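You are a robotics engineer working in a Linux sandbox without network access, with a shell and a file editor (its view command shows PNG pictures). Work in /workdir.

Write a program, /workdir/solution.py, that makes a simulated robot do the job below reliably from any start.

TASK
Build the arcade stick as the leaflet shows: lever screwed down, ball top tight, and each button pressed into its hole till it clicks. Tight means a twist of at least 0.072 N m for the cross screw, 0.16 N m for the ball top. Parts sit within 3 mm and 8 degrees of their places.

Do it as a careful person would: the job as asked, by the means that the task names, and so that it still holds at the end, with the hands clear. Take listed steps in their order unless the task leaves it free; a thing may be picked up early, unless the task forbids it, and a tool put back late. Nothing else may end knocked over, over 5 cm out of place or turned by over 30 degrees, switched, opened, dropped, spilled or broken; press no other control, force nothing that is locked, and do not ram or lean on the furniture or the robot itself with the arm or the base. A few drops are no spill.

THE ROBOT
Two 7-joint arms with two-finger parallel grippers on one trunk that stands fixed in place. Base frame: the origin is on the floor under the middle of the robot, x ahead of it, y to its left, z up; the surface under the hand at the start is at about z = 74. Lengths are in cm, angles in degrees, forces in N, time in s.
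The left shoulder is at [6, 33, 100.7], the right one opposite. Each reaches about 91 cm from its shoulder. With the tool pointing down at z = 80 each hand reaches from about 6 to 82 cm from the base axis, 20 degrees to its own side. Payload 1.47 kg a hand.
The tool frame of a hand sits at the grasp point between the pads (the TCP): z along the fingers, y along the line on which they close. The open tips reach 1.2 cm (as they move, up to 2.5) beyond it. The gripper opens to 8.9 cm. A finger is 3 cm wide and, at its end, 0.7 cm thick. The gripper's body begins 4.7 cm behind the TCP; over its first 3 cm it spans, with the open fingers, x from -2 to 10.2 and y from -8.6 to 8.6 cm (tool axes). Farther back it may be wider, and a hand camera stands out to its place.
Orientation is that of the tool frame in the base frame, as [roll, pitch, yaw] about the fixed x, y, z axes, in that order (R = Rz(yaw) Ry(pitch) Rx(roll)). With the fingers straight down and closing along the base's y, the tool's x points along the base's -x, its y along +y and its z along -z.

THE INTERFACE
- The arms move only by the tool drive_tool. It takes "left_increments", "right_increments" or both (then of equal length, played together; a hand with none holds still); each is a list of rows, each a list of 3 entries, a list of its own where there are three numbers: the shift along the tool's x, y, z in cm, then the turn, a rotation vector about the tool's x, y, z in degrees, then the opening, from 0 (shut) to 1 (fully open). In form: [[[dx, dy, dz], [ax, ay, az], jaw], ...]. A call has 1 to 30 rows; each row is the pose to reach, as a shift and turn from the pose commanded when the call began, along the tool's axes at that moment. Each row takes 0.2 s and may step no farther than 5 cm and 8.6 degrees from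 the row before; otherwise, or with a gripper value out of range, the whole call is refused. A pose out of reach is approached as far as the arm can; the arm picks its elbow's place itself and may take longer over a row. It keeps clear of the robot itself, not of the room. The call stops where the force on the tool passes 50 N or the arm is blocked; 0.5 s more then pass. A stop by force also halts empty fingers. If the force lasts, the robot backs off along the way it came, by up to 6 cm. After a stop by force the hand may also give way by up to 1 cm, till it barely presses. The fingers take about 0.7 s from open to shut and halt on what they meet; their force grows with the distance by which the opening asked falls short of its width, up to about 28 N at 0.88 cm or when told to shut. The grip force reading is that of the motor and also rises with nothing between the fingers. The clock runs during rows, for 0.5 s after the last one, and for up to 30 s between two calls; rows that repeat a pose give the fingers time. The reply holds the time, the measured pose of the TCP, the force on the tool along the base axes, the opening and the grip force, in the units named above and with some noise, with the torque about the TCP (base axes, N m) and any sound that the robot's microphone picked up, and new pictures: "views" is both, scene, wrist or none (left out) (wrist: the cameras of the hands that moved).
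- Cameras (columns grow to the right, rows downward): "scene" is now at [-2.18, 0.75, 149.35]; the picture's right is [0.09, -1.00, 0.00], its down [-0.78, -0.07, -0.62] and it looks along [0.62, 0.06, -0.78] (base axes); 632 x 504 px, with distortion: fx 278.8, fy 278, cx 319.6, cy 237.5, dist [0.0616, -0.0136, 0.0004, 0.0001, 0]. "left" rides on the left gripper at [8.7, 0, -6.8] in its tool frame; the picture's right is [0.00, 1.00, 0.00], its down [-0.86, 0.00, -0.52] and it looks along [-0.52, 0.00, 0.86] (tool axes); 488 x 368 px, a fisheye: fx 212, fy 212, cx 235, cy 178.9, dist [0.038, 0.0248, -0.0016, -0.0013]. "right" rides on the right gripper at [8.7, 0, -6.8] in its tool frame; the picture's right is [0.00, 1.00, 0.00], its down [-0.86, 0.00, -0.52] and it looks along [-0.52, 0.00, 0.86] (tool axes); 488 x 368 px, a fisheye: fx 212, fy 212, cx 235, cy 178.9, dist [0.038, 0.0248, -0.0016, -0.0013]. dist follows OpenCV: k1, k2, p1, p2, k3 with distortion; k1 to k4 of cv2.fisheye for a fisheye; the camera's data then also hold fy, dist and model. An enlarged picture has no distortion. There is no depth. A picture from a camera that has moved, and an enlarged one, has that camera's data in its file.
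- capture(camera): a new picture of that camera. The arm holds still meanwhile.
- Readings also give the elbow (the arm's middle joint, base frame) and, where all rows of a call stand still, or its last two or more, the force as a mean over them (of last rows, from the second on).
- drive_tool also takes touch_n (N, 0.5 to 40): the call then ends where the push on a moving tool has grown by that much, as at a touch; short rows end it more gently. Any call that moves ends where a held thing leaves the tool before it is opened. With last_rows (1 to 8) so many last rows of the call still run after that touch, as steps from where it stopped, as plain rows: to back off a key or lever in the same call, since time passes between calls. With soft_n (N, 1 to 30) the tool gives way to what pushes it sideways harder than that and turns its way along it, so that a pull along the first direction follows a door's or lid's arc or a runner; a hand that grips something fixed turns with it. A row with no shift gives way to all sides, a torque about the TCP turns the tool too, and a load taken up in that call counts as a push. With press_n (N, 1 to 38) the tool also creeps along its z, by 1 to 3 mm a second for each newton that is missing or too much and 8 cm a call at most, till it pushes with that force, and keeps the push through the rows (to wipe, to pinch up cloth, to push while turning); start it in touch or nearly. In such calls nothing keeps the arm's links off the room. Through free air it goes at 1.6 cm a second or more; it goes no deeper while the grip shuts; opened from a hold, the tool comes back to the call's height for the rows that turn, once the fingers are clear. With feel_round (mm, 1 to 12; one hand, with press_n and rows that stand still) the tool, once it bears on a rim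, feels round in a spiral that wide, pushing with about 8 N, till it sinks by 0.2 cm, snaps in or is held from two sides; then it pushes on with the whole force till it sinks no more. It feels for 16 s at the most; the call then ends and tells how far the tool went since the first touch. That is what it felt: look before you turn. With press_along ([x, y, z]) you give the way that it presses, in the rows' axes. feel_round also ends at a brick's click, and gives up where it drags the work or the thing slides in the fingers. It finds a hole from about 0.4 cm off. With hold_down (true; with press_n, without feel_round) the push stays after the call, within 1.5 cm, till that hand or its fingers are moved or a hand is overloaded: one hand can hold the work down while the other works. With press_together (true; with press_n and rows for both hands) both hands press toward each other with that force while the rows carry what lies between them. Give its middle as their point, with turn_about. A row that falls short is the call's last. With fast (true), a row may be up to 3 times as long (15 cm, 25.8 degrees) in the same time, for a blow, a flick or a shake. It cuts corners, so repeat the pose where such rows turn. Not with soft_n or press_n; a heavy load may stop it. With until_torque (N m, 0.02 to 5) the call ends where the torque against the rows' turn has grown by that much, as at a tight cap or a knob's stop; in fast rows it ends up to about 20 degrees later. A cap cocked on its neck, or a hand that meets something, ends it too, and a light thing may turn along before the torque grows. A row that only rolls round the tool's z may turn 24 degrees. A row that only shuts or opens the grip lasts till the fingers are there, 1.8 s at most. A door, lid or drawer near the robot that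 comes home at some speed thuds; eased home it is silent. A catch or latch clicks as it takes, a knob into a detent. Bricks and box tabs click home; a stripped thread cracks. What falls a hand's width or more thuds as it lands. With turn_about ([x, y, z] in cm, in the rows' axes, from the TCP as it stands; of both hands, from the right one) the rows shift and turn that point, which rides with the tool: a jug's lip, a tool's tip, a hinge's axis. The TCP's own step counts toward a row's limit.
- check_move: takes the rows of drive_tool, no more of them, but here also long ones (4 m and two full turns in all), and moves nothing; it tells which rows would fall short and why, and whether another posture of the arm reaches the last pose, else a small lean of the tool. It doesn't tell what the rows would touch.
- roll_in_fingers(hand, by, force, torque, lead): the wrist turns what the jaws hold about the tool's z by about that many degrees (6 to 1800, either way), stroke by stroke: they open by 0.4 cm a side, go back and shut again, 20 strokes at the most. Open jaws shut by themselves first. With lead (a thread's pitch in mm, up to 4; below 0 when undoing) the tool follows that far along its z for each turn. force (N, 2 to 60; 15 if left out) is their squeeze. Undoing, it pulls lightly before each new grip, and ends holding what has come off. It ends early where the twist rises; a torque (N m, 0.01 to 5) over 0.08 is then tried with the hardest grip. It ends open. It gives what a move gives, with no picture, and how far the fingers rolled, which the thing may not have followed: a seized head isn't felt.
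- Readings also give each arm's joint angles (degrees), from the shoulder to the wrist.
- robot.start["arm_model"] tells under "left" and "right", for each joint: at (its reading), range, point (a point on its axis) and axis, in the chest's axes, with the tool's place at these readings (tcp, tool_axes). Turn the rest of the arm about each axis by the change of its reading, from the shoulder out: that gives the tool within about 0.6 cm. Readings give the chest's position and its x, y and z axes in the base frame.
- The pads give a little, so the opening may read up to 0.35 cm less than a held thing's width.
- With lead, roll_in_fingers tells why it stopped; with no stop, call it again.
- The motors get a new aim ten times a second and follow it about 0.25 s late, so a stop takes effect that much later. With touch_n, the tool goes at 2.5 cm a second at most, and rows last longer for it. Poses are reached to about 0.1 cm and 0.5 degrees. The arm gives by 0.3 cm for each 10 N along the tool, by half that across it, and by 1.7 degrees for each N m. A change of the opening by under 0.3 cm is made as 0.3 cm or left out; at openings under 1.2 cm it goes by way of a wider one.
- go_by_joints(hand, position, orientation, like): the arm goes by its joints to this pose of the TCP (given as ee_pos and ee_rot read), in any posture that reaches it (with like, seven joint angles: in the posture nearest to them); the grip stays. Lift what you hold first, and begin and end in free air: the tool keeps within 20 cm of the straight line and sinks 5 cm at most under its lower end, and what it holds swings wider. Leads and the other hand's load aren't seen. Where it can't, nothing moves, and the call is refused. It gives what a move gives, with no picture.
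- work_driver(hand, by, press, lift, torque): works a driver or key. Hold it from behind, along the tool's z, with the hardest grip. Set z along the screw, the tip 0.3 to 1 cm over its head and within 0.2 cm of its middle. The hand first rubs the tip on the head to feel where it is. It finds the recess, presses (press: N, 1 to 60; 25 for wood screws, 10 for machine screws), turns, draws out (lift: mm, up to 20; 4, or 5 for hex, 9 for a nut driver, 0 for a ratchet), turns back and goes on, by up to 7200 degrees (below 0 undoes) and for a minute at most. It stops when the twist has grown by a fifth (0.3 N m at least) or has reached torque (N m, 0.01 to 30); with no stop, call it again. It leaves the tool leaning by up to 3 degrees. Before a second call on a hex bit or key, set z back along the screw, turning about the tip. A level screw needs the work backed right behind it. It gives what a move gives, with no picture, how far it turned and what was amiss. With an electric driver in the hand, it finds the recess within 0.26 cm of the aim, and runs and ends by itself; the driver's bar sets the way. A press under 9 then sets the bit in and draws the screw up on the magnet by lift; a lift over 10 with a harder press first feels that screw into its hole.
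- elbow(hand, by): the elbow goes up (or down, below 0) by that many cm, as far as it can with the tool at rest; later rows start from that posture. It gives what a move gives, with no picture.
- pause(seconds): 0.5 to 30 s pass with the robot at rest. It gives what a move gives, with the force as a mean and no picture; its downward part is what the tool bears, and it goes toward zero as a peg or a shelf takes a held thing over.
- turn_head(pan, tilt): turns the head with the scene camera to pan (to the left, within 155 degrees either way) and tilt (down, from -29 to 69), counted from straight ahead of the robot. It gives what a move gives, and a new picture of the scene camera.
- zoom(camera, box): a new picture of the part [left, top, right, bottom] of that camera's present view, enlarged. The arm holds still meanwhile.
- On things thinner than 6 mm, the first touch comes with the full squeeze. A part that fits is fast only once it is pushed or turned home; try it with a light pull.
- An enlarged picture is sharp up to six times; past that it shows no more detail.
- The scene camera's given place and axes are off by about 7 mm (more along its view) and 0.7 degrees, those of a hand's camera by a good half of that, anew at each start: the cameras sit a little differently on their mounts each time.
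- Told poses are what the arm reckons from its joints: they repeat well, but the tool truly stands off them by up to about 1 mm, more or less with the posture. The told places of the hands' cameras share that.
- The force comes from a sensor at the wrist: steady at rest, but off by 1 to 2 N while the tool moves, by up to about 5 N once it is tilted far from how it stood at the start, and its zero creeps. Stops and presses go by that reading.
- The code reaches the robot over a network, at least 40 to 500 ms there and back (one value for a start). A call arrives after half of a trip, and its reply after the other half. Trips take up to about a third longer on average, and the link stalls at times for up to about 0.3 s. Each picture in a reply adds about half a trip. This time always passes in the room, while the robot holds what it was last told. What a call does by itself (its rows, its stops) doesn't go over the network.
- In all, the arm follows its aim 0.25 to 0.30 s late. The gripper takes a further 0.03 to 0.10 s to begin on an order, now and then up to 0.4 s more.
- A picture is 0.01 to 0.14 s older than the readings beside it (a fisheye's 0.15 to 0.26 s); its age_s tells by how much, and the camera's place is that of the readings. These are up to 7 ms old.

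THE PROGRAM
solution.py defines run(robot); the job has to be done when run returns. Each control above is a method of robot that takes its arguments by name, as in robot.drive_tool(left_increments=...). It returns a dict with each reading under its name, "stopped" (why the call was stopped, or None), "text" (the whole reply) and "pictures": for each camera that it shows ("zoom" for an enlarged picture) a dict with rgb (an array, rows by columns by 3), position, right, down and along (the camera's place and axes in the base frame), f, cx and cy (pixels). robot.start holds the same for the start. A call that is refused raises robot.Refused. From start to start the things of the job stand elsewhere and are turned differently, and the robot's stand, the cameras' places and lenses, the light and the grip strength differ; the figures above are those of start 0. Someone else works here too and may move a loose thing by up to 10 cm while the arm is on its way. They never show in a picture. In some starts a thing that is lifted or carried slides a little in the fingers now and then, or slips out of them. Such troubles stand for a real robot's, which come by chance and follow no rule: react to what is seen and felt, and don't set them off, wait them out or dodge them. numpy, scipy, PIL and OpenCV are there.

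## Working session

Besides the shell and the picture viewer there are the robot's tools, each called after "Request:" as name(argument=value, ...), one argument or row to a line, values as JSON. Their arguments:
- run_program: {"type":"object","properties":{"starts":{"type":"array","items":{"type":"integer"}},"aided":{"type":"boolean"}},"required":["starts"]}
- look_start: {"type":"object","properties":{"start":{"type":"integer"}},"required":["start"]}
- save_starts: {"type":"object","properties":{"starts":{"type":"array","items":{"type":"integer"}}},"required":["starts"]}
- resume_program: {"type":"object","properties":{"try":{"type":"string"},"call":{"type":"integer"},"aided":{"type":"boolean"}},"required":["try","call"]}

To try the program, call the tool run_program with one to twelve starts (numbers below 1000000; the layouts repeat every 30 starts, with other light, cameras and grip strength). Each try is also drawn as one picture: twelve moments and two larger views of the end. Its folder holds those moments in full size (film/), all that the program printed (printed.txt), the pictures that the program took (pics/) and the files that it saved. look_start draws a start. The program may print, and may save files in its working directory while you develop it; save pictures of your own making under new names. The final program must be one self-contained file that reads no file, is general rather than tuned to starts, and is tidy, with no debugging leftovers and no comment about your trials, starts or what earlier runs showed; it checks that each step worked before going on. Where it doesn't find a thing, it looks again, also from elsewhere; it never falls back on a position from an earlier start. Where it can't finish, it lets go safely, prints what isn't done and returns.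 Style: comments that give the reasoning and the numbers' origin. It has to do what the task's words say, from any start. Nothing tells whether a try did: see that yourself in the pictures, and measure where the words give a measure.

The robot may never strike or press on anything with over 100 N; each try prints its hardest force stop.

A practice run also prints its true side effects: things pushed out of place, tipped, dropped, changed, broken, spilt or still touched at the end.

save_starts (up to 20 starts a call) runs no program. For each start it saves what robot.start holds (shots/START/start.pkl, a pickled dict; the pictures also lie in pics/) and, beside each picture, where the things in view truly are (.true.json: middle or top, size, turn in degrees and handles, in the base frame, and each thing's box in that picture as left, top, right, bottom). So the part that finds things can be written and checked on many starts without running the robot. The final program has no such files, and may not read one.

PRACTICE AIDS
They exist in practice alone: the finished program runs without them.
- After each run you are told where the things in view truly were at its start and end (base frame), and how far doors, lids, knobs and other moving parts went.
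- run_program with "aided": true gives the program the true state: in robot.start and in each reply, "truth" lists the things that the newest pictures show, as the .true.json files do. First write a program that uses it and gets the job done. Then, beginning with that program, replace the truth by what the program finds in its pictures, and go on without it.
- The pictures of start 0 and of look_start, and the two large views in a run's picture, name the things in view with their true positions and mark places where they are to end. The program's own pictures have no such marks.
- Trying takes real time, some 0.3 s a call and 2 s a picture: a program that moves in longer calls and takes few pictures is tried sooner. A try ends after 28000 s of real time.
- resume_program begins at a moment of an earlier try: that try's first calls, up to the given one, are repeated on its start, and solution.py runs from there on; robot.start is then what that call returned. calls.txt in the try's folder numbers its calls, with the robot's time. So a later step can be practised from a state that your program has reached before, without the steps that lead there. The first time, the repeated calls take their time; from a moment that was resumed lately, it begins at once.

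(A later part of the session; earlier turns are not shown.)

```bash
cd /workdir/dev; cat p7_steps.py; cat t_dev.py; cat dev.sh
```

```text
# ---------------------------------------------------------------- bringing the case within reach

# The driver stands on the left, and with it in its hand the left arm reaches 66 from its shoulder.
# Pressing a button takes an upright hand, which reaches 72. A little is kept in hand on both.
DRIVING_REACH, PRESSING_REACH = 64.5, 69.5
DRIVER_BERTH = 14       # the hand, turning the ball, sweeps 12 round the lever

# The case is pinched between a side of the square hole and the wall next to it, 1.6 deep.
PINCHES = ([Grip((-8, y, 0), (tip_reach(FULL_OPEN) - 1.6) * UP, FULL_OPEN, 7.26, (0, 180), (0, 8)) for y in (-5.37, 5.37)]
           + [Grip((-12.12, 0, 0), (tip_reach(6.4) - 1.6) * UP, 6.4, 4.76, (90, 270), (0, 8))])


def reach_to_spare(bench, origins, axes):
    """By how much all the work on the case would lie within reach, for each of these places of it."""
    def gaps(points, place):
        return np.linalg.norm((origins[:, None] + np.array(points) @ axes.T - place)[..., :2], axis=2)

    holes = [hole for hole, _ in BUTTON_HOLES.values()]
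    nearer = np.minimum(*(gaps(holes, hand.arm.shoulder) for hand in bench.hands))
    return np.min([DRIVING_REACH - gaps(SCREW_HOLES, bench.left.arm.shoulder).max(1), PRESSING_REACH - nearer.max(1),
                   gaps([SQUARE_HOLE], bench.middle('block'))[:, 0] - DRIVER_BERTH], 0)


def best_pinch(bench, shift, skip):
    """The grip, hand, lean and facing by which the case is best slid by `shift`; None if there is none."""
    best, way = -np.inf, None
    for grip in PINCHES:
        for hand in bench.hands:
            for lean in grip.leans:
                positions, tools = grip.poses(*bench.pose('case'), lean)
                merit = np.min([merits(hand, positions + share * shift, tools, grip.opening, grip.rise, skip=['case', *skip])
                                for share in np.linspace(0, 1, 4)], 0) - lean / 8 + 0.1 * grip.width
                if merit.max() > best:
                    best, way = merit.max(), (grip, hand, lean, merit.argmax())
    return way


def plan_slide(bench):
    """The least slide that brings the case within reach, and the loose parts that lie in its way."""
    origin, axes = bench.pose('case')
    rim = rectangle(origin, CASE_LENGTH, CASE_WIDTH, axes, 14)[:, 0]
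    rim = np.vstack([rim, origin + (np.array([(1, 1), (1, -1), (-1, 1), (-1, -1)]) * [CASE_LENGTH / 2, CASE_WIDTH / 2]) @ axes[:, :2].T])
    shifts = np.array([(x, y, 0) for x in range(-30, 7) for y in range(-20, 21)], float)
    shifts = shifts[(reach_to_spare(bench, origin + shifts, axes) > 1.5) & (shifts[:, 0] + rim[:, 0].min() > 30)]
    swept = rim + np.linspace(0, 1, 12)[:, None, None, None] * shifts[:, None]
    cost, in_way = np.linalg.norm(shifts, axis=1), {}
    for name, blocks in bench.room.items():
        if name != 'case':
            gaps = np.min([block.level_distance(swept).min(2) for block in blocks], 0)
            in_way[name] = gaps.min(0) < np.minimum(2.5, gaps[0] - 0.3)
            cost = cost + np.where(in_way[name], 10 if name in MOVING_GRIPS else np.inf, 0)     # a part to move costs as much as 10 cm
    for k in np.argsort(cost)[:12]:
        names = [name for name in in_way if in_way[name][k]]
        if cost[k] < np.inf and best_pinch(bench, shifts[k], names):
            return shifts[k], names
    return None, []


def bring_case_within_reach(bench):
    for _ in range(3):
        origin, axes = bench.pose('case')
        if reach_to_spare(bench, origin[None], axes)[0] > 0:
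            return
        shift, in_way = plan_slide(bench)
        if shift is None:
            return      # the margins are generous, so the work may still go where the case is
        for name in in_way:
            bench.room['path'] = [Block(origin + share * shift, TABLE, CASE_LENGTH, CASE_WIDTH, bearing(axes[:, 0]), 1.5)
                                  for share in np.linspace(0, 1, 5)]
            try:
                shunt(bench, name, bench.nearer_hand(bench.middle(name) + bench.seat(name)[0]))
            finally:
                del bench.room['path']
        way = best_pinch(bench, shift, ())
        if way is None:
            raise Failed('the case cannot be taken hold of')
        grip, hand = way[:2]
        close_on(bench, 'case', *way)
        start = hand.position
        hand.shift(shift, step=0.7)
        origin, axes = bench.pose('case')
        bench.put('case', origin + (hand.position - start) * [1, 1, 0], axes)
        hand.set_opening(grip.opening)
        hand.shift(8 * UP * (level_gap(hand.position, hand.arm.shoulder) < 66) + 4 * UP)
        bench.sight(hand, 'case', span=2.5, focus=bench.seat('lever')[0] + 3 * UP)


# ---------------------------------------------------------------- the leaflet's steps

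def on_case(bench, hand, point):
    """The two functions that `insert` needs for a mouth at this point of the case's frame."""
    def mouth():
        origin, axes = bench.pose('case')
        return origin + axes @ point, axes

    def aim():
        bench.sight(hand, 'case', focus=at_height(mouth()[0], CASE_TOP))
        return mouth()
    return mouth, aim


def fit_part(bench, name, mating, point):
    """Fetches a part and lowers it into the mouth at this point of the case. Returns the hand, still shut."""
    origin, axes = bench.pose('case')
    hand = fetch(bench, name, mating.targets(origin + axes @ point, axes))
    insert(bench, hand, mating, *on_case(bench, hand, point))
    return hand


def leave_seated(bench, hand, most):
    """Lets a part go, and checks that it has dropped to within `most` of its seat."""
    name, rise = hand.held.name, hand.held.grip.rise
    let_go(hand, rise)
    hand.set_opening(FULL_OPEN)
    if bench.height_over_seat(hand, name, most) is None:
        raise Failed(f'the {name} has not dropped into its place')
    bench.placed.append(name)
    bench.put(name, *bench.seat(name))


def fit_lever(bench):
    # The fingertips stand out 0.25 under the plate, so the lever drops by that much.
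    hand = fit_part(bench, 'lever', Mating(0, 2.75, 2.0, up=2.5, back=4, yaws=(0, 180)), SQUARE_HOLE)
    leave_seated(bench, hand, most=0.2)


def stand_screw_up(bench, hand):
    """Swings a screw from across the fingers to along them, by leaning its shank on a wall of the case.

    The head stays 0.7 above the case's edge and a shank's radius outside it, while the hand turns from
    a lean of 50 degrees to upright. The screw turns between the pads at about 4 N.
    """
    if bench.peer(hand, 'case'):
        bench.sight(hand, 'case')
    walls = [(np.array([side * CASE_LENGTH / 2, along, 0]), 90 - 90 * side) for side in (-1, 1) for along in range(-6, 7, 3)]
    walls += [(np.array([along, side * CASE_WIDTH / 2, 0]), 90 * side) for side in (-1, 1) for along in range(-12, 13, 3)]

    def pose(wall, lean, out, up):
        (point, angle), (origin, axes) = wall, bench.pose('case')
        tool = tool_axes(bearing(axes[:, 0]) + angle, lean)
        return origin + axes @ (point + out * heading(angle)) + up * UP - tool @ head, tool

    head = hand.held.origin + hand.held.axes @ hand.held.grip.point
    merit = np.min([merits(hand, *map(np.array, zip(*(pose(wall, lean, 1.5, 0.7) for wall in walls))), hand.width, 3, skip=['case'])
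                    for lean in (50, 25, 0)], 0)
    merit -= 0.01 * np.array([level_gap(pose(wall, 0, 0, 0)[0], hand.position) for wall in walls])
    wall = next((walls[k] for k in np.argsort(-merit)[:6] if merit[k] > -np.inf and hand.travel(*pose(walls[k], 50, 2.5, 3.5))), None)
    if wall is None:
        raise Failed('no wall of the case is free to stand the screw up on')
    for gap in (0.25, 0.12, 0):
        bench.sight_held(hand)
        held = hand.held
        head, slant = held.origin + held.axes @ held.grip.point, math.degrees(math.atan2(held.axes[0, 2], -held.axes[2, 2]))
        if slant < 28:
            return
        lean = min(50, slant - 15)
        hand.move(*pose(wall, lean, 1.6, 2), about=head)
        hand.move(*pose(wall, lean, 1.6, 0.7))
        hand.move(*pose(wall, lean, gap + 0.15, 0.7), step=0.3)
        hand.move(*pose(wall, 0, gap, 0.7), about=head)
        hand.move(*pose(wall, 0, 1.5, 0.7))
        hand.move(*pose(wall, 0, 1.5, 3.5))
        swing = turn([0, slant - 15, 0])
        held.origin, held.axes = head + swing.T @ (held.origin - head), swing.T @ held.axes
    raise Failed('the screw would not stand up in the fingers')


def place_screw(bench, name):
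    point, (origin, axes) = SEATS[name], bench.pose('case')
    # The screw ends up about 15 degrees from the fingers' line, so it is planned for as if still 65 from upright.
    slanted = np.array([tipped(yaw, 65) for yaw in ALL_ROUND])
    hand = fetch(bench, name, Targets(origin + axes @ point + 0.8 * UP, slanted, 3.5))
    stand_screw_up(bench, hand)
    mouth, sight_case = on_case(bench, hand, point)

    def aim():
        hole, axes = sight_case()
        view = hand.camera.look(hole, 1.5)
        _, hole, _ = search(view, PLATE_HOLE, [(hole, axes)], 0.25, 0.02)
        hole, _, share = settle([view], PLATE_HOLE, hole, axes, 0.1 * LEVEL, [], (0.05, 0.03))
        return (hole, axes) if share > LEAST_SHARE else mouth()

    insert(bench, hand, Mating(-SCREW_LENGTH, 0.75, 0.14, up=1.6, back=0.8), mouth, aim)
    leave_seated(bench, hand, most=0.9)


def drive_screw(bench, name):
    # A screw that stands loose in its hole has the top of its head 0.95 above the plate.
    mating, point = Mating(0, 0, 0, up=1.6, back=0.8, yaws=range(0, 360, 30)), SEATS[name] + 0.95 * UP
    origin, axes = bench.pose('case')
    hand = bench.left if bench.left.held else bench.right if bench.right.held else fetch(
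        bench, 'driver', mating.targets(origin + axes @ point, axes))
    for nudge in 2.5 * NUDGES[1:6]:
        position, tool = line_up(bench, hand, mating, *on_case(bench, hand, point))
        position = position + nudge @ [heading(bearing(tool[:, 0]) + a) for a in (0, 90)]
        hand.move(position + 1.2 * UP, tool)
        hand.move(position + 0.7 * UP, tool)
        # The driver's own clutch lets go at 0.3 N m or more, well over the 0.072 that are asked for.
        reply = hand.read(bench.robot.work_driver(hand=hand.name, by=7200, press=12, lift=4))
        sunk = position[2] - hand.position[2]
        hand.move(at_height(hand.position, position[2] + 2.5), tool)
        # Driven home, the head is 0.5 lower, and the bit sits 0.25 deep in it.
        if 'twist' in str(reply['stopped']) and sunk > 0.5:
            return
    raise Failed(f'the {name} could not be driven home')


def put_driver_back(bench):
    for hand in bench.hands:
        if hand.held and hand.held.name == 'driver':
            def mouth():
                origin, axes = bench.pose('block')
                return origin + BLOCK_HEIGHT * UP, axes

            def aim():
                bench.sight(hand, 'block')
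                return mouth()

            depth = TABLE + BLOCK_HEIGHT - DRIVER_TIP
            insert(bench, hand, Mating(0, depth + 0.1, depth - 0.5, up=2.5, back=2.5, yaws=(0, 180)), mouth, aim)
            pose = hand.held.pose(hand)
            let_go(hand, 7)
            bench.put('driver', *pose)


SHAFT_TOP = SEATS['lever'] + LEVER_HEIGHT * UP


def fit_washer(bench):
    # It is let go 1.3 above its seat, where leaning fingers still clear the screws' heads.
    hand = fit_part(bench, 'washer', Mating(-0.2, 2.4, 1.5, up=2, back=3), SHAFT_TOP)
    leave_seated(bench, hand, most=0.2)


def fit_ball(bench):
    # The ball's flat lies 1.6 under its middle, and the thread begins 0.45 inside that.
    hand = fit_part(bench, 'ball', Mating(-1.6, 0.7, 0.28, up=2, back=3), SHAFT_TOP)
    hand.held = None
    bench.placed.append('ball')
    bench.put('ball', *bench.seat('ball'))
    for _ in range(4):
        # 0.16 N m are asked for; the rest covers the error of the wrist's sensor.
        reply = hand.read(bench.robot.roll_in_fingers(hand=hand.name, by=1800, force=15, torque=0.25, lead=1.0))
        if 'twist' in str(reply['stopped']):
            break
    hand.set_opening(5)
    hand.shift(4.5 * UP)
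    if 'twist' not in str(reply['stopped']) or bench.height_over_seat(hand, 'ball', 0.2) is None:
        raise Failed('the ball top did not screw down')


def place_button(bench, name):
    # It is let go with the fingertips 0.9 above the case, over the caps of its neighbours.
    hand = fit_part(bench, name, Mating(0, 1.0, 0.6, up=2, back=3), BUTTON_HOLES[name][0])
    leave_seated(bench, hand, most=0.5)


def press_button(bench, name):
    cap = bench.seat(name)[0] + BUTTON_HEIGHT * UP
    tools = np.array([tool_axes(facing) for facing in ALL_ROUND])
    positions = np.tile(cap + tip_reach(0) * UP, (len(tools), 1))
    options = [(merit - 0.02 * level_gap(hand.position, cap), hand, tool)
               for hand in bench.hands for merit, tool in zip(merits(hand, positions, tools, 0, 3), tools)]
    merit, hand, tool = max(options, key=lambda option: option[0])
    if merit == -np.inf:
        raise Failed(f'the {name} button is out of reach')
    hand.opening, hand.heard = 0, ''
    hand.go(positions[0] + 3 * UP, tool)
    hand.lower(positions[0] - 0.5 * UP, tool, slowly=1.2, touch_n=4)
    # Push fits take up to about 35 N; the arm gives 0.3 cm for 10 N, so the last steps add 4 N each.
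    for force in (15, 26, 33, 38, None, None):
        if 'snap' in hand.heard or 'click' in hand.heard:
            break
        if force:
            hand.hold(6, press_n=force)
        elif hand.force[2] < 42:
            hand.shift(-0.12 * UP)
    hand.shift(3 * UP)
    if 'snap' not in hand.heard and 'click' not in hand.heard:
        raise Failed(f'the {name} button did not click')


# ---------------------------------------------------------------- the whole job

def free_hands(bench):
    """After a mishap: backs off, and puts away whatever is still held."""
    for hand in bench.hands:
        if hand.position[2] < 100:
            hand.shift(4 * UP, touch_n=10)
        if hand.held and abs(hand.width - hand.held.grip.width) > 0.5:
            hand.held = None
        if hand.held and hand.held.name == 'driver':
            put_driver_back(bench)
        elif hand.held:
            set_down(bench, hand, resting_places(bench, hand.held.name, hand))


def persist(bench, step, *arguments):
    """Does a step. After a mishap it frees the hands, looks the table over again and starts the step anew."""
    mishap = None
    for _ in range(6):
        try:
            if mishap:
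                try:
                    free_hands(bench)
                except Failed:
                    bench.survey()
                    free_hands(bench)
                if step != Bench.survey:
                    bench.survey()
            return step(bench, *arguments)
        except Failed as failure:
            mishap = failure
            print(f'Setback: {mishap}.')
    raise mishap


def run(robot):
    bench = Bench(robot)
    steps = [('find the parts', Bench.survey), ('bring the case within reach', bring_case_within_reach),
             ('set the lever in', fit_lever)]
    steps += [(f'set the {name} in', place_screw, name) for name in SCREWS]
    steps += [(f'drive the {name}', drive_screw, name) for name in SCREWS]
    steps += [('put the driver back', put_driver_back), ('put the washer on', fit_washer), ('screw the ball top on', fit_ball)]
    for name in BUTTON_HOLES:
        steps += [(f'set the {name} button in', place_button, name), (f'press the {name} button home', press_button, name)]
    try:
        while steps:
            persist(bench, *steps[0][1:])
            steps.pop(0)
        print('The arcade stick is built.')
    except Failed:
        print('Not done: ' + '; '.join(step[0] for step in steps) + '.')
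        try:
            free_hands(bench)
        except Failed as failure:
            print(f'Still in the hand: {failure}.')
    for hand in bench.hands:
        hand.rest()


# ================= dev instrumentation (never in the final file)
import pickle, time, traceback, os, functools
np.set_printoptions(precision=2, suppress=True, linewidth=170)
TRUTH = {}; DEV = dict(n=0, calls=0, bench=None, clock=0, last=None, t0=time.time())
TN = {'case':'arcade stick case','block':'tool block','rack':'screw holder','washer':'dust washer','lever':'joystick lever','ball':'ball top','driver':'electric cross screwdriver',**{n:n+' push button' for n in BUTTON_HOLES}}
TC = {'case':(0.15,0,-2.6),'block':(0,0,3.5),'rack':(0,0,1.65),'washer':(0,0,-.1),'lever':(0,0,3.7),'ball':(0,0,0),'driver':(0,0,15.3),**{n:(0,0,1.57) for n in BUTTON_HOLES},**{n:(0,0,-.48) for n in SCREWS}}
def note(reply):
    t = reply.get('truth') or []
    t = t['things'] if isinstance(t, dict) else t
    for x in t:
        if x['name'] != 'cross screw': TRUTH[x['name']] = x
    if t: TRUTH['screws'] = [x for x in t if x['name'] == 'cross screw'] or TRUTH.get('screws', [])
    DEV['clock'] = reply.get('clock', DEV['clock'])
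    return reply
def err(name, o, A):
    c = o + A @ TC[name]
    x = min(TRUTH.get('screws', []), key=lambda s: np.linalg.norm(c - s['centre']), default=None) if name in SCREWS else TRUTH.get(TN[name])
    if not x: return f'at {c}'
    s = f"err {c - x['centre']} tilt {math.degrees(math.acos(min(1, A[2,2]))):.1f}/{x.get('tilt')}"
    if name == 'driver' and 'electric cross screwdriver shaft' in TRUTH: s += f" tip {o - TRUTH['electric cross screwdriver shaft']['pivot']}"
    if KINDS[name].period and name not in SCREWS: s += f" yaw {wrap(bearing(A[:,0]) - x['yaw'], KINDS[name].period):.1f}"
    return s
_print = print
def log(*a):
    with open('log.txt', 'a') as f: _print(f"[{DEV['calls']} {DEV['clock']:.0f}s]", *a, file=f)
def print(*a):
    log(*a); text = ' '.join(map(str, a)); _print(text[:90] if 'Traceback' not in text else text[-500:])
    if text.startswith('Setback'):
        DEV['setbacks'] = DEV.get('setbacks', 0) + 1
        if DEV['setbacks'] >= MOST_SETBACKS: raise SystemExit
MOST_SETBACKS = 4
class Spy:
    def __init__(self, robot): self._r = robot; self.start = robot.start; self.Refused = robot.Refused
    def __getattr__(self, k):
        f = getattr(self._r, k)
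        def g(**kw):
            r = note(f(**kw)); DEV['calls'] += 1
            st = r.get('stopped')
            if k in ('work_driver', 'roll_in_fingers'): log(k, '|', st, '|', r.get('heard'), r.get('turned'), '|', [l for l in r['text'].split('\n') if not l.startswith(('clock','left_','right_','chest','head','heard','stopped','turned'))])
            elif r.get('heard') or (st and 'as much as was asked' not in st): log('!!', k, st, r.get('heard'))
            return r
        return g
_settle = settle
def settle(views, solid, origin, axes, *a, **k):
    r = _settle(views, solid, origin, axes, *a, **k); DEV['last'] = (views, solid, r, origin); return r
def mark(tag):
    views, solid, (o, A, q), o0 = DEV['last']
    for v in views[:2]:
        im = np.ascontiguousarray(v.rgb.astype(np.uint8)[:, :, ::-1]); out, seen, _ = solid.outline(o, A, v, True)
        for p in v.project(out[seen, 0]):
            if np.abs(p).max() < 5000: cv2.circle(im, tuple(np.round(p * 16).astype(int)), 14, (0, 255, 0), -1, cv2.LINE_AA, 4)
        DEV['n'] += 1; name = f"{DEV['n']:03d}_{tag.replace(' ', '')}"
        cv2.imwrite(f'm{name}.jpg', im)
        d = dict(v.__dict__); d['rgb'] = d['rgb'].astype(np.uint8)
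        pickle.dump((d, o, A, o0, dict(TRUTH)), open(f'v{name}.pkl', 'wb'))
    return f"#{DEV['n']} q {q:.2f}"
def after(owner, fname, fn):
    f = getattr(owner, fname) if owner else globals()[fname]
    @functools.wraps(f)
    def g(*a, **k):
        r = None
        try:
            r = f(*a, **k); return r
        finally:
            try: fn(r, *a, **k)
            except Exception as e: print('log error', fname, repr(e))
    setattr(owner, fname, g) if owner else globals().__setitem__(fname, g)
after(Bench, 'sight', lambda r, b, h, n, *a, **k: log(' sight', h.name[0], n, mark('sight_' + n), err(n, *DEV['last'][2][:2])))
after(Bench, 'sight_held', lambda r, b, h: log(' held', h.held.name, mark('held_' + h.held.name), 'hold', h.held.origin + h.held.axes @ h.held.grip.point, 'z', h.held.axes[:, 2], err(h.held.name, *DEV['last'][2][:2])))
after(Bench, 'height_over_seat', lambda r, b, h, n, m: log(' seat', n, r if r is None else round(r, 2), mark('seat_' + n), err(n, *DEV['last'][2][:2])))
after(Bench, 'inspect_screw', lambda r, b, n, p: log(' screw', p, n in b.poses, mark('screw'), err(n, *DEV['last'][2][:2])))
def _surveyed(r, b):
    bad = []
    for n in KINDS:
        x = TRUTH.get(TN.get(n))
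        if n not in b.poses: bad.append(n + ' MISSING')
        elif x and level_gap(b.poses[n][0], x['centre']) > .7: bad.append(n + ' ' + err(n, *b.poses[n]))
    log(' survey', bad)
after(Bench, 'survey', _surveyed)
after(None, 'close_on', lambda r, b, n, g, h, lean, k: log(' grip', n, h.name[0], 'lean', lean, 'reach', round(level_gap(h.position, h.arm.shoulder)), 'w', h.width, 'at', h.position))
after(None, 'plan_slide', lambda r, b: log(' slide', r))
after(None, 'set_down', lambda r, b, h, t: log(' set down', h.position))
after(Hand, 'lower', lambda r, h, p, A, **k: (r or h.held) and log('  lower', 'touch' if r else 'free', 'off', h.position - p, 'F', h.force))
_persist = persist
def persist(bench, step, *a):
    DEV['bench'] = bench
    log('STEP', step.__name__, *a, f"(real {time.time() - DEV['t0']:.0f})")
    state = dict(poses=bench.poses, room={k: [b.__dict__ for b in v] for k, v in bench.room.items() if k == 'leaflet'}, placed=bench.placed, surveys=bench.surveys, calls=DEV['calls'],
                 hands=[(h.opening, h.camera.error, h.camera.mount, h.held and (h.held.name, h.held.origin, h.held.axes)) for h in bench.hands],
                 start={k: v for k, v in bench.robot.start.items() if k in ('arm_model', 'chest position')},
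                 lens={k: {a: (b if a != 'rgb' else np.zeros(b.shape[:2] + (0,))) for a, b in p.items()} for k, p in bench.robot.start['pictures'].items()})
    DEV['step'] = DEV.get('step', -1) + 1
    pickle.dump(state, open(f"s{DEV['step']:02d}.pkl", 'wb'))
    if DEV['step'] < RESUME[0]: return
    if DEV['step'] >= STOP_AT: raise SystemExit
    return _persist(bench, step, *a)
RESUME = (0, None); STOP_AT = 99
_run = run; _init = Bench.__init__
def _revive(self, robot):
    st = RESUME[1]
    if st:
        now = robot.pause(seconds=.5); robot.start = {**now, **st['start'], 'pictures': st['lens']}; DEV['calls'] = st['calls'] + 1
    _init(self, robot)
    if st:
        self.placed, self.surveys = st['placed'], st['surveys']
        for n, p in st['poses'].items(): self.put(n, *p)
        self.room['leaflet'] = [Block.__new__(Block) for d in st['room']['leaflet']]
        for b, d in zip(self.room['leaflet'], st['room']['leaflet']): b.__dict__.update(d)
        for h, (op, e, m, held) in zip(self.hands, st['hands']):
            h.opening, h.camera.error, h.camera.mount = op, e, m
            h.held = held and Held(held[0], FITTING_GRIPS[held[0]], *held[1:])
Bench.__init__ = _revive
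def run(robot):
    note(robot.start)
    try: _run(Spy(robot))
    except SystemExit: pass
    except Exception: print(traceback.format_exc())
    log('END', f"real {time.time() - DEV['t0']:.0f}")
#!/bin/bash
# dev.sh [run_dir step [stop]] -> solution.py with instrumentation; prints the call to resume from
cd /workdir/dev; cat p?_*.py t_dev.py > /workdir/solution.py
if [ -n "$1" ]; then python3 - "$@" <<'P'
import sys,pickle,base64,glob
d=glob.glob(f'/workdir/runs/{sys.argv[1]}*')[0]; k=int(sys.argv[2]); b=open(f'{d}/s{k:02d}.pkl','rb').read()
open('/workdir/solution.py','a').write(f"import base64\nRESUME=({k},pickle.loads(base64.b64decode({base64.b64encode(b)!r})))\nSTOP_AT={sys.argv[3] if len(sys.argv)>3 else 99}\n")
print(d,'call',pickle.loads(b)['calls'])
P
fi
[ -f extra.py ] && cat extra.py >> /workdir/solution.py
python3 -m py_compile /workdir/solution.py && python3 -m pyflakes /workdir/solution.py 2>/dev/null | grep undefined; echo built
```

```bash
cd /workdir/runs; for s in 61 64 71 72; do echo "=== $s"; cut -c1-210 026_start$s/log.txt | head -75; done
```

```text
=== 61
[0 0s] STEP survey (real 0)
[76 142s]  sight l driver #1 q 0.84 err [-0.05  0.08  0.03] tilt 0.0/0 tip [-0.15  0.08  0.03] yaw 0.1
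[82 164s]  screw [63.47 26.43 74.35] True #3 q 0.50 err [-0.02 -0.06  0.06] tilt 80.0/80
[88 177s]  screw [63.17  0.63 74.35] True #5 q 0.59 err [-0.02 -0.04  0.03] tilt 80.0/80
[88 177s]  survey []
[88 177s] STEP bring_case_within_reach (real 247)
[88 177s] STEP fit_lever (real 247)
[91 185s]  sight l lever #6 q 0.86 err [0.03 0.01 0.03] tilt 0.0/0 yaw -0.0
[94 191s]  grip lever l lean 0 reach 67 w 4.42 at [69.76 12.24 79.16]
[98 197s]  held lever #7 q 0.87 hold [-0.11 -0.03  2.37] z [ 0.01 -0.   -1.  ] err [-0.04  0.04  0.05] tilt 0.5/0 yaw 0.2
[101 200s]  sight l case #8 q 0.94 err [-0.05 -0.01 -0.02] tilt 0.0/0 yaw -0.2
[104 208s]   lower free off [0.03 0.01 0.06] F [ 0.   0.1 -0.8]
[109 215s]  seat lever 0.04 #9 q 0.77 err [-0.06  0.01  0.03] tilt 0.0/0 yaw -0.2
[109 215s] STEP place_screw first screw (real 306)
[112 223s]  sight l first screw #10 q 0.64 err [-0.01 -0.03  0.06] tilt 80.0/80
[114 227s]   lower touch off [ 0.03 -0.02  0.12] F [-0.5  0.1  0.4]
[115 229s]  grip first screw l lean 0 reach 56 w 0.9 at [61.89 26.48 76.53]
[119 238s]  sight l case #11 q 1.00 err [-0.06  0.08  0.04] tilt 0.0/0 yaw 0.1
[122 242s]  held first screw #12 q 0.43 hold [-1.3  -0.01  2.29] z [ 0.85  0.   -0.53] err [ 0.31 -0.1  -0.34] tilt 8.0/30
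[130 251s]  held first screw #13 q 0.31 hold [-1.3  -0.01  2.29] z [0.98 0.   0.19] err [-0.85  0.14  0.37] tilt 80.0/0
[130 251s] Setback: the first screw does not sit in the fingers as it should.
[132 257s] !! drive_tool stopped in row 13 (left hand): the held thing left the tool; the commanded pose is now the measured one thud
[132 257s]  set down [ 36.78 -12.97  80.98]
[172 319s]  sight l driver #14 q 0.83 err [-0.03  0.05  0.03] tilt 0.0/0 tip [-0.13  0.05  0.03] yaw 0.5
[178 341s]  screw [63.03  0.64 74.35] False #16 q 0.34 err [-0.21 -0.    0.06] tilt 80.0/80
[186 363s]  screw [32.4  -6.06 74.35] False #18 q 0.21 err [-0.34 -0.32 -0.54] tilt 80.0/180
[192 377s]  screw [ 38.66 -62.5   74.35] False #20 q 0.27 err [  6.53 -57.32  -0.53] tilt 80.0/180
[198 392s]  screw [ 46.36 -62.5   74.35] False #22 q 0.24 err [ 13.62 -57.34  -0.56] tilt 80.0/180
[204 406s]  screw [ 35.46 -62.5   74.35] False #24 q 0.31 err [  2.77 -57.34  -0.52] tilt 80.0/180
[211 422s]  screw [ 44.06 -62.5   74.35] False #26 q 0.25 err [ 11.58 -57.31  -0.56] tilt 80.0/180
[244 479s]  screw [63.04  0.67 74.35] False #28 q 0.32 err [-0.22 -0.03  0.07] tilt 80.0/80
[252 500s]  screw [32.4  -6.06 74.35] False #30 q 0.19 err [-0.47 -0.17 -0.52] tilt 80.0/180
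[258 513s]  screw [ 38.66 -62.5   74.35] False #32 q 0.26 err [  6.89 -57.33  -0.53] tilt 80.0/180
[264 528s]  screw [ 46.36 -62.5   74.35] False #34 q 0.22 err [ 13.45 -57.33  -0.54] tilt 80.0/180
[270 542s]  screw [ 35.46 -62.5   74.35] False #36 q 0.23 err [  2.82 -57.44  -0.53] tilt 80.0/180
[277 558s]  screw [ 44.06 -62.5   74.35] False #38 q 0.24 err [ 12.26 -57.32  -0.53] tilt 80.0/180
[277 558s]  survey ['first screw MISSING', 'second screw MISSING']
[311 609s]  sight l driver #39 q 0.88 err [-0.04  0.06  0.03] tilt 0.0/0 tip [-0.14  0.06  0.03] yaw 0.3
[317 628s]  screw [62.97  0.7  74.35] True #41 q 0.60 err [-0.06 -0.05  0.04] tilt 80.0/80
[325 649s]  screw [32.4  -5.39 74.35] False #43 q 0.18 err [-0.26  0.35 -0.53] tilt 80.0/180
[363 711s]  screw [ 30.87 -62.5   74.35] False #45 q 0.22 err [ -1.06 -57.43  -0.54] tilt 80.0/180
[370 729s]  screw [32.4  -5.39 74.35] False #47 q 0.13 err [-0.31  0.69 -0.53] tilt 80.0/180
[376 743s]  screw [ 43.97 -62.5   74.35] False #49 q 0.25 err [ 12.07 -57.3   -0.52] tilt 80.0/180
[382 757s]  screw [ 38.57 -62.5   74.35] False #51 q 0.26 err [  6.57 -57.32  -0.53] tilt 80.0/180
[388 772s]  screw [ 46.37 -62.5   74.35] False #53 q 0.25 err [ 13.92 -57.28  -0.54] tilt 80.0/180
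[394 786s]  screw [ 35.57 -62.5   74.35] False #55 q 0.27 err [  3.33 -57.32  -0.54] tilt 80.0/180
[394 786s]  survey ['second screw MISSING']
[399 802s]  sight l first screw #56 q 0.61 err [-0.06 -0.05  0.05] tilt 80.0/80
[402 808s]  grip first screw l lean 0 reach 67 w 0.93 at [63.52 -0.99 76.49]
[406 815s]  sight l case #57 q 1.00 err [-0.05  0.07  0.04] tilt 0.0/0 yaw 0.1
[409 820s]  held first screw #58 q 0.41 hold [-1.35 -0.01  2.2 ] z [ 0.95  0.   -0.32] err [ 0.07 -0.05 -0.25] tilt 21.2/30
[417 829s]  held first screw #59 q 0.22 hold [-1.35 -0.01  2.2 ] z [0.8 0.  0.6] err [-0.72  0.09  0.7 ] tilt 105.9/4
[417 829s] Setback: the first screw does not sit in the fingers as it should.
[419 837s]  set down [ 28.02  46.73 107.89]
[419 837s] Traceback (most recent call last):
  File "solution.py", line 2051, in run
    try: _run(Spy(robot))
         ~~~~^^^^^^^^^^^^
  File "solution.py", line 1924, in run
    persist(bench, *steps[0][1:])
    ~~~~~~~^^^^^^^^^^^^^^^^^^^^^^
  File "solution.py", line 2032, in persist
    return _persist(bench, step, *a)
  File "solution.py", line 1900, in persist
    free_hands(bench)
    ~~~~~~~~~~^^^^^^^
  File "solution.py", line 1890, in free_hands
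    set_down(bench, hand, resting_places(bench, hand.held.name, hand))
    ~~~~~~~~^^^^^^^^^^^^^^^^^^^^^^^^^^^^^^^^^^^^^^^^^^^^^^^^^^^^^^^^^^
  File "solution.py", line 1999, in g
    r = f(*a, **k); return r
  File "solution.py", line 1516, in set_down
    origin, axes = targets.approach(hand)
                   ~~~~~~~~~~~~~~~~^^^^^^
  File "solution.py", line 1428, in approach
=== 64
[0 0s] STEP survey (real 0)
[77 137s]  sight l driver #1 q 0.60 err [-0.02  0.04  0.02] tilt 0.0/0 tip [-0.12 -0.06  0.02] yaw 0.1
[83 161s]  screw [60.67  5.84 74.35] True #3 q 0.56 err [0.08 0.05 0.06] tilt 80.0/79
[91 180s]  screw [79.85 28.99 74.35] True #5 q 0.49 err [ 0.06 -0.04  0.08] tilt 80.0/80
[91 180s]  survey []
[91 180s] STEP bring_case_within_reach (real 254)
[91 180s]  slide (array([-8.,  8.,  0.]), ['pink', 'first screw'])
[95 194s]  sight r pink #6 q 0.66 err [0.05 0.04 0.  ] tilt 0.0/0
[98 198s]  grip pink r lean 0 reach 57 w 3.32 at [48.36  4.45 78.78]
[101 208s]   lower touch off [-0.02 -0.04  0.33] F [0.  0.1 0.5]
[103 211s]  set down [ 54.45 -36.15  82.79]
[106 218s]  sight r first screw #7 q 0.60 err [0.08 0.   0.07] tilt 80.0/79
[108 222s]   lower touch off [0.   0.01 0.05] F [0.3 0.  0.8]
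[109 224s]  grip first screw r lean 0 reach 69 w 0.87 at [62.12  6.51 76.57]
[112 234s]   lower touch off [0.   0.03 0.4 ] F [ 0.3 -0.2  0. ]
[114 237s]  set down [ 40.76 -36.13  80.56]
[120 248s]  screw [ 39.01 -36.    74.37] True #9 q 0.38 err [ 0.08 -0.14  0.1 ] tilt 80.0/80
[123 254s]  sight r case #10 q 0.98 err [-0.08  0.07  0.08] tilt 0.0/0 yaw -0.4
[126 259s]  grip case r lean 0 reach 57 w 7.13 at [ 61.2  -17.78  78.94]
[131 268s]  sight r case #11 q 1.00 err [-0.07  0.08  0.06] tilt 0.0/0 yaw -0.1
[131 268s] STEP fit_lever (real 391)
[136 281s]  sight l lever #12 q 0.81 err [-0.12  0.12  0.06] tilt 0.0/0 yaw -0.4
[139 288s]  grip lever l lean 0 reach 57 w 4.4 at [59.79 14.26 79.22]
[143 293s]  held lever #13 q 0.73 hold [-0.06 -0.03  2.38] z [ 0.02  0.01 -1.  ] err [-0.01  0.11  0.13] tilt 0.9/0 yaw 0.1
[146 296s]  sight l case #14 q 0.96 err [-0.1   0.13  0.06] tilt 0.0/0 yaw -0.4
[149 305s]   lower free off [ 0.03 -0.02  0.08] F [-0.5 -0.1  0. ]
[154 311s]  seat lever 0.03 #15 q 0.77 err [0.01 0.1  0.09] tilt 0.0/0 yaw -0.4
[154 311s] STEP place_screw first screw (real 459)
[159 323s]  sight r first screw #16 q 0.60 err [ 0.04 -0.02  0.11] tilt 80.0/80
[161 328s]   lower touch off [0.02 0.   0.1 ] F [-0.3 -0.2  1.2]
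[162 330s]  grip first screw r lean 0 reach 35 w 0.87 at [ 40.69 -36.25  76.56]
[166 336s]  sight r case #17 q 1.00 err [-0.05  0.02  0.06] tilt 0.0/0 yaw -0.1
[169 340s]  held first screw #18 q 0.58 hold [-1.13 -0.01  2.03] z [ 0.98  0.   -0.18] err [0.07 0.01 0.06] tilt 29.2/30
[177 349s]  held first screw #19 q 0.28 hold [-1.13 -0.01  2.03] z [0.59 0.   0.81] err [-0.07 -0.19  1.27] tilt 165.2/1
[177 349s] Setback: the first screw does not sit in the fingers as it should.
[181 362s]   lower touch off [ 0.01 -0.06  0.61] F [-0.1  2.8  2. ]
[183 365s]  set down [ 53.28 -23.85  80.66]
[223 425s]  sight l driver #20 q 0.61 err [-0.03  0.02  0.02] tilt 0.0/0 tip [-0.13 -0.08  0.02] yaw -0.2
[230 449s]  screw [ 55.16 -24.64  74.35] True #22 q 0.43 err [0.07 0.02 0.07] tilt 80.0/80
[238 465s]  screw [80.1  28.95 74.35] True #24 q 0.65 err [-0.02 -0.05  0.11] tilt 80.0/80
[238 465s]  survey []
[242 478s]  sight r first screw #25 q 0.60 err [ 0.16 -0.02  0.08] tilt 80.0/80
[244 482s]   lower touch off [ 0.01 -0.05  0.14] F [0.  0.  0.5]
[245 484s]  grip first screw r lean 0 reach 48 w 0.87 at [ 53.62 -24.03  76.57]
[249 492s]  sight r case #26 q 1.00 err [-0.02  0.03  0.06] tilt 0.0/0 yaw -0.2
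[252 496s]  held first screw #27 q 0.44 hold [-1.27  0.02  2.23] z [ 0.94 -0.   -0.35] err [ 0.07  0.16 -0.28] tilt 19.6/30
[260 506s]  held first screw #28 q 0.31 hold [-1.27  0.02  2.23] z [ 0.83 -0.    0.56] err [ 0.07 -0.59  0.69] tilt 135.9/6
[260 506s] Setback: the first screw does not sit in the fingers as it should.
[263 516s]   lower touch off [0.09 0.01 0.89] F [-0.2  0.6  1.4]
[265 519s]  set down [ 54.03 -23.96  81.55]
[298 567s]  sight l driver #29 q 0.66 err [-0.02  0.01  0.02] tilt 0.0/0 tip [-0.12 -0.09  0.02] yaw -0.2
[305 590s]  screw [ 55.05 -24.46  74.35] True #31 q 0.37 err [ 0.08 -0.05  0.15] tilt 80.0/80
[313 607s]  screw [79.86 28.9  74.35] True #33 q 0.51 err [ 0.06 -0.04  0.09] tilt 80.0/80
[313 607s]  survey []
[318 622s]  sight r first screw #34 q 0.59 err [0.08 0.01 0.16] tilt 80.0/80
[320 626s]   lower touch off [-0.03  0.04  0.06] F [-0.3  0.1  0.6]
[321 628s]  grip first screw r lean 0 reach 48 w 0.87 at [ 53.4  -25.04  76.57]
[325 637s]  sight r case #35 q 1.00 err [-0.03  0.01  0.04] tilt 0.0/0 yaw -0.2
[328 642s]  held first screw #36 q 0.45 hold [-1.32 -0.01  2.15] z [ 0.99 -0.   -0.16] err [ 0.09 -0.08 -0.14] tilt 30.7/30
[336 650s]  held first screw #37 q 0.32 hold [-1.32 -0.01  2.15] z [ 0.55 -0.    0.84] err [-0.07 -0.3   1.23] tilt 167.7/1
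[336 650s] Setback: the first screw does not sit in the fingers as it should.
[340 664s]   lower touch off [ 0.01 -0.01  0.4 ] F [-0.2  2.9  2.4]
[342 667s]  set down [ 53.16 -23.76  80.61]
[382 728s]  sight l driver #38 q 0.61 err [-0.03  0.02  0.03] tilt 0.0/0 tip [-0.13 -0.08  0.03] yaw -0.1
[389 751s]  screw [ 54.95 -24.96  74.35] True #40 q 0.42 err [-0.03 -0.08  0.08] tilt 80.0/80
[397 768s]  screw [80.03 28.92 74.35] True #42 q 0.51 err [ 0.05 -0.03  0.14] tilt 80.0/80
[397 768s]  survey []
[401 781s]  sight r first screw #43 q 0.67 err [ 0.06 -0.03  0.1 ] tilt 80.0/80
[403 785s]   lower touch off [0.03 0.01 0.12] F [-0.1 -0.3  0.5]
[404 787s]  grip first screw r lean 0 reach 48 w 0.87 at [ 53.37 -24.58  76.57]
[408 795s]  sight r case #44 q 1.00 err [-0.04  0.02  0.04] tilt 0.0/0 yaw -0.2
[411 799s]  held first screw #45 q 0.39 hold [-1.3   0.    2.27] z [ 0.92  0.   -0.4 ] err [ 0.09  0.18 -0.36] tilt 16.8/30
[419 808s]  held first screw #46 q 0.33 hold [-1.3   0.    2.27] z [0.88 0.   0.47] err [-0.03 -0.79  0.66] tilt 134.6/3
[419 808s] Setback: the first screw does not sit in the fingers as it should.
[419 808s] END real 1275
=== 71
[0 0s] STEP survey (real 0)
[77 150s]  sight l driver #1 q 0.78 err [-0.03  0.04  0.01] tilt 0.0/0 tip [-0.13 -0.06  0.01] yaw -0.6
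[83 173s]  screw [68.61 44.12 74.35] True #3 q 0.50 err [-0.03 -0.   -0.01] tilt 80.0/79
[90 191s]  screw [49.13 12.75 74.35] True #5 q 0.51 err [-0.01 -0.04  0.14] tilt 80.0/80
[90 191s]  survey []
[90 191s] STEP bring_case_within_reach (real 260)
[90 191s]  slide (array([-16.,   4.,   0.]), ['lever', 'second screw'])
[96 215s]  sight r lever #6 q 0.13 err [2.2  8.02 0.  ] tilt 0.0/0 yaw 4.5
[96 215s]  grip lever r lean 0 reach 62 w 2.56 at [56.62  3.4  85.58]
[96 215s] Setback: the lever is not where it was.
[136 281s]  sight l driver #7 q 0.74 err [-0.04  0.01  0.  ] tilt 0.0/0 tip [-0.14 -0.09  0.  ] yaw -0.5
[142 306s]  screw [48.45 12.5  74.35] True #9 q 0.51 err [-0.   -0.04  0.09] tilt 80.0/80
[149 325s]  screw [68.61 44.1  74.35] True #11 q 0.60 err [-0.03 -0.02  0.  ] tilt 80.0/79
[149 325s]  survey []
[149 325s]  slide (array([-16.,   4.,   0.]), ['lever', 'first screw'])
[154 342s]  sight r lever #12 q 0.82 err [ 0.06 -0.05  0.12] tilt 0.0/0 yaw -0.0
[157 349s]  grip lever r lean 0 reach 55 w 0.87 at [53.8  -5.76 81.53]
[160 357s]   lower touch off [0.07 0.04 0.4 ] F [0.  0.  0.1]
[162 360s]  set down [ 39.45 -29.82  85.52]
[166 370s]  sight l first screw #13 q 0.62 err [-0.04  0.    0.1 ] tilt 80.0/80
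[168 375s]   lower touch off [-0.01 -0.01  0.07] F [ 0.2  0.4 -0.4]
[169 377s]  grip first screw l lean 0 reach 48 w 0.87 at [50.02 13.17 76.52]
[172 385s]   lower touch off [ 0.01 -0.03  0.31] F [ 0.2 -0.1 -0.6]
[174 389s]  set down [37.09 -7.32 80.51]
[182 409s]  screw [36.   -6.01 74.37] True #15 q 0.49 err [ 0.08 -0.1   0.09] tilt 80.0/80
[185 418s]  sight r case #16 q 0.86 err [0.15 0.02 0.1 ] tilt 0.0/0 yaw -0.4
[188 424s]  grip case r lean 0 reach 66 w 7.16 at [65.99 -4.89 79.01]
[193 434s]  sight r case #17 q 0.45 err [-0.52  0.22  0.15] tilt 0.0/0 yaw 4.0
[193 434s] STEP fit_lever (real 606)
[196 439s]  sight r lever #18 q 0.77 err [0.01 0.03 0.06] tilt 0.0/0 yaw -0.1
[199 445s]  grip lever r lean 0 reach 33 w 4.41 at [ 39.16 -29.95  79.27]
[203 452s]  held lever #19 q 0.75 hold [0.03 0.06 2.51] z [ 0.03 -0.   -1.  ] err [ 0.04 -0.13  0.09] tilt 1.9/0 yaw 0.1
[206 455s]  sight r case #20 q 0.98 err [ 0.13 -0.01  0.12] tilt 0.0/0 yaw -0.9
[209 460s]   lower touch off [-0.08  0.02  2.45] F [-1.6 -0.1 -0.4]
[213 464s]  held lever #21 q 0.70 hold [0.06 0.04 2.43] z [ 0.03 -0.   -1.  ] err [ 0.09 -0.11  0.14] tilt 0.6/2 yaw 0.0
[216 467s]  sight r case #22 q 0.98 err [ 0.11 -0.03  0.12] tilt 0.0/0 yaw -0.9
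[219 472s]   lower touch off [-0.04  0.05  2.49] F [-1.1  0.1 -0.3]
[223 475s]  held lever #23 q 0.75 hold [0.11 0.06 2.4 ] z [ 0.02 -0.01 -1.  ] err [ 0.17 -0.07  0.16] tilt 0.5/2 yaw 0.1
[226 478s]  sight r case #24 q 0.99 err [ 0.13 -0.02  0.13] tilt 0.0/0 yaw -0.9
[229 483s]   lower touch off [-0.08  0.05  2.55] F [-1.4  0.1 -0.3]
[233 487s]  held lever #25 q 0.77 hold [0.14 0.06 2.32] z [ 0.02 -0.01 -1.  ] err [ 0.17 -0.14  0.26] tilt 0.3/1 yaw 0.1
[236 490s]  sight r case #26 q 0.99 err [ 0.11 -0.    0.12] tilt 0.0/0 yaw -0.9
[239 498s]   lower free off [ 0.09 -0.04  0.02] F [ 1.   0.6 -1.3]
[244 505s]  seat lever 0.15 #27 q 0.71 err [ 0.14 -0.05  0.27] tilt 0.0/0 yaw 0.1
[244 505s] STEP place_screw first screw (real 733)
[249 522s]  sight l first screw #28 q 0.61 err [-0.01  0.    0.1 ] tilt 80.0/80
[251 526s]   lower touch off [ 0.08 -0.07  0.08] F [0.6 0.6 0. ]
[252 528s]  grip first screw l lean 0 reach 51 w 0.87 at [37.09 -7.48 76.53]
[256 534s]  sight l case #29 q 0.96 err [-0.01  0.02  0.07] tilt 0.0/0 yaw -0.4
[259 540s]  held first screw #30 q 0.61 hold [-1.39  0.06  2.21] z [ 0.98 -0.   -0.18] err [ 0.03  0.05 -0.22] tilt 29.7/30
[267 550s]  held first screw #31 q 0.34 hold [-1.39  0.06  2.21] z [ 0.59 -0.    0.81] err [0.06 0.56 0.75] tilt 136.3/21
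[267 550s] Setback: the first screw does not sit in the fingers as it should.
[270 562s]   lower touch off [0.01 0.02 0.75] F [ 0.7  0.6 -0.1]
[272 565s]  set down [35.55 -8.32 81.16]
[307 622s]  sight l driver #32 q 0.58 err [-0.02  0.02  0.02] tilt 0.0/0 tip [-0.12 -0.08  0.02] yaw -0.4
[313 643s]  screw [68.61 44.14 74.35] True #34 q 0.51 err [-0.02 -0.    0.01] tilt 80.0/79
[321 665s]  screw [36.4  -9.72 74.35] True #36 q 0.48 err [ 0.   -0.04  0.05] tilt 80.0/80
[321 665s]  survey []
[325 675s]  sight l first screw #37 q 0.70 err [-0.06  0.02  0.03] tilt 80.0/79
[328 681s]  grip first screw l lean 0 reach 65 w 0.91 at [69.31 45.65 76.5 ]
[332 688s]  sight l case #38 q 1.00 err [-0.03  0.07  0.02] tilt 0.0/0 yaw -0.4
[335 695s]  held first screw #39 q 0.40 hold [-1.19  0.08  2.09] z [ 0.94  0.01 -0.34] err [-0.14 -0.06 -0.18] tilt 20.2/29
[343 704s]  held first screw #40 q 0.21 hold [-1.19  0.08  2.09] z [0.82 0.01 0.58] err [0.17 0.72 0.71] tilt 102.1/6
[343 704s] Setback: the first screw does not sit in the fingers as it should.
[346 715s]   lower touch off [-0.05 -0.01  0.99] F [0.1 1.2 0.1]
[348 719s]  set down [35.99  0.14 81.46]
[351 719s]  survey []
[351 719s] Setback: the left hand cannot get out of the way.
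[351 719s] END real 1084
=== 72
[0 0s] STEP survey (real 0)
[76 152s]  sight l driver #1 q 0.73 err [-0.04 -0.01  0.02] tilt 0.0/0 tip [-0.14 -0.01  0.02] yaw -0.3
[83 177s]  screw [77.97 -3.94 74.35] True #3 q 0.59 err [ 0.06 -0.19  0.08] tilt 80.0/80
[89 184s]  screw [79.87 -0.14 74.35] True #5 q 0.47 err [ 0.13 -0.28 -0.01] tilt 80.0/79
[89 184s]  survey []
[89 184s] STEP bring_case_within_reach (real 257)
[89 184s]  slide (array([-3.,  1.,  0.]), [])
[94 202s]  sight l case #6 q 0.86 err [ 0.04 -0.1   0.07] tilt 0.0/0 yaw -0.7
[97 208s]  grip case l lean 0 reach 58 w 7.31 at [57.22  6.21 78.91]
[102 216s]  sight l case #7 q 0.93 err [ 0.09 -0.03  0.03] tilt 0.0/0 yaw -0.6
[102 216s] STEP fit_lever (real 301)
[105 222s]  sight l lever #8 q 0.90 err [ 0.03 -0.01  0.05] tilt 0.0/0 yaw 0.1
[108 229s]  grip lever l lean 0 reach 43 w 4.39 at [46.34 18.76 79.2 ]
[112 235s]  held lever #9 q 0.85 hold [ 0.03 -0.06  2.32] z [ 0.02  0.01 -1.  ] err [0.04 0.03 0.1 ] tilt 0.9/0 yaw -0.5
[115 238s]  sight l case #10 q 0.93 err [ 0.02 -0.07  0.04] tilt 0.0/0 yaw -0.5
[118 247s]   lower free off [0.08 0.05 0.13] F [-0.1  0.1  2. ]
[123 254s]  seat lever 0.04 #11 q 0.86 err [ 0.01 -0.02  0.08] tilt 0.0/0 yaw -0.5
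[123 254s] STEP place_screw first screw (real 365)
[128 270s]  sight r first screw #12 q 0.66 err [ 0.04 -0.18  0.08] tilt 80.0/80
[130 275s]   lower touch off [-0.01 -0.01  0.27] F [-0.2 -0.2  0.4]
[131 277s]  grip first screw r lean 30 reach 78 w 0.87 at [78.4  -3.92 76.97]
[134 286s]   lower touch off [0.02 0.   0.29] F [-0.4 -0.4  0.6]
[136 289s]  set down [ 36.46 -11.65  81.01]
[142 299s]  screw [ 36.01 -12.    74.37] True #14 q 0.56 err [ 0.08 -0.09  0.18] tilt 80.0/80
[145 306s]  sight r first screw #15 q 0.60 err [ 0.06 -0.07  0.18] tilt 80.0/80
[147 311s]   lower touch off [ 0.01 -0.02  0.02] F [-0.6 -0.3  0. ]
[148 313s]  grip first screw r lean 0 reach 38 w 0.87 at [ 37.56 -11.09  76.55]
[152 318s]  sight r case #16 q 0.99 err [ 0.11 -0.13  0.07] tilt 0.0/0 yaw -0.3
[155 323s]  held first screw #17 q 0.43 hold [-1.21  0.01  2.06] z [ 0.98  0.   -0.18] err [-0.03 -0.13 -0.03] tilt 29.7/30
[163 334s]  held first screw #18 q 0.42 hold [-1.22  0.02  2.24] z [0.42 0.   0.91] err [-0.35 -0.2   1.17] tilt 155.2/1
[171 346s]  held first screw #19 q 0.45 hold [-1.28  0.07  2.02] z [-0.73  0.01 -0.69] err [ 0.32 -0.19  0.39] tilt 46.4/1
[171 346s] Setback: the first screw cannot be carried to its place.
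[172 349s]  set down [ 72.42 -12.62  89.1 ]
[212 417s]  sight l driver #20 q 0.73 err [-0.03  0.02  0.03] tilt 0.0/0 tip [-0.13  0.02  0.03] yaw -0.5
[219 440s]  screw [80.18 -0.31 74.35] False #22 q 0.23 err [ 0.03 -0.46  0.07] tilt 80.0/80
[224 454s]  screw [83.74 22.97 74.35] False #23 q 0.24 err [ 4.32 22.61  0.07] tilt 80.0/80
[227 458s]  screw [83.44 18.37 74.35] False #24 q 0.26 err [ 4.05 17.66  0.08] tilt 80.0/80
[230 462s]  screw [83.68 16.07 74.35] False #25 q 0.21 err [ 4.34 16.33  0.08] tilt 80.0/80
[233 466s]  screw [83.48 20.87 74.35] False #26 q 0.22 err [ 4.16 21.7   0.07] tilt 80.0/80
[239 477s]  screw [69.98  2.39 74.35] False #28 q 0.13 err [-10.43   3.11   0.07] tilt 80.0/80
[271 530s]  screw [80.04 -0.24 74.35] False #30 q 0.26 err [ 0.56 -0.81  0.07] tilt 80.0/80
[276 546s]  screw [83.64 18.66 74.35] False #31 q 0.27 err [ 4.03 17.96  0.07] tilt 80.0/80
[279 550s]  screw [83.54 22.56 74.35] False #32 q 0.14 err [ 4.33 22.08  0.07] tilt 80.0/80
[282 554s]  screw [83.64 16.36 74.35] False #33 q 0.29 err [ 4.36 16.06  0.08] tilt 80.0/80
[285 557s]  screw [83.48 20.87 74.35] False #34 q 0.21 err [ 4.24 20.57  0.06] tilt 80.0/80
[288 561s]  screw [83.74 12.66 74.35] False #35 q 0.23 err [ 4.56 12.87  0.07] tilt 80.0/80
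[288 561s]  survey ['first screw MISSING', 'second screw MISSING']
[289 564s]  set down [ 28.1  -46.85 108.02]
[289 564s] Setback: the first screw cannot be carried to its place.
[290 566s]  set down [ 28.1  -46.85 108.02]
[323 619s]  sight l driver #36 q 0.73 err [-0.03 -0.    0.03] tilt 0.0/0 tip [-0.13 -0.    0.03] yaw -0.5
[330 640s]  screw [80.05 -0.15 74.35] True #38 q 0.40 err [-0.09 -0.17  0.06] tilt 80.0/80
[330 640s]  survey ['first screw MISSING']
[331 643s]  set down [78.56 -0.79 86.56]
[331 643s] Setback: the first screw cannot be carried to its place.
[332 646s]  set down [78.59 -0.83 90.53]
[371 710s]  sight l driver #39 q 0.72 err [-0.07  0.    0.03] tilt 0.0/0 tip [-0.17  0.    0.03] yaw -0.5
[378 736s]  screw [80.17 -0.36 74.35] True #41 q 0.47 err [ 0.23 -0.24  0.07] tilt 80.0/80
[378 736s]  survey ['first screw MISSING']
[379 739s]  set down [78.78 -0.99 86.46]
[379 739s] Setback: the first screw cannot be carried to its place.
[379 739s] END real 1418
```

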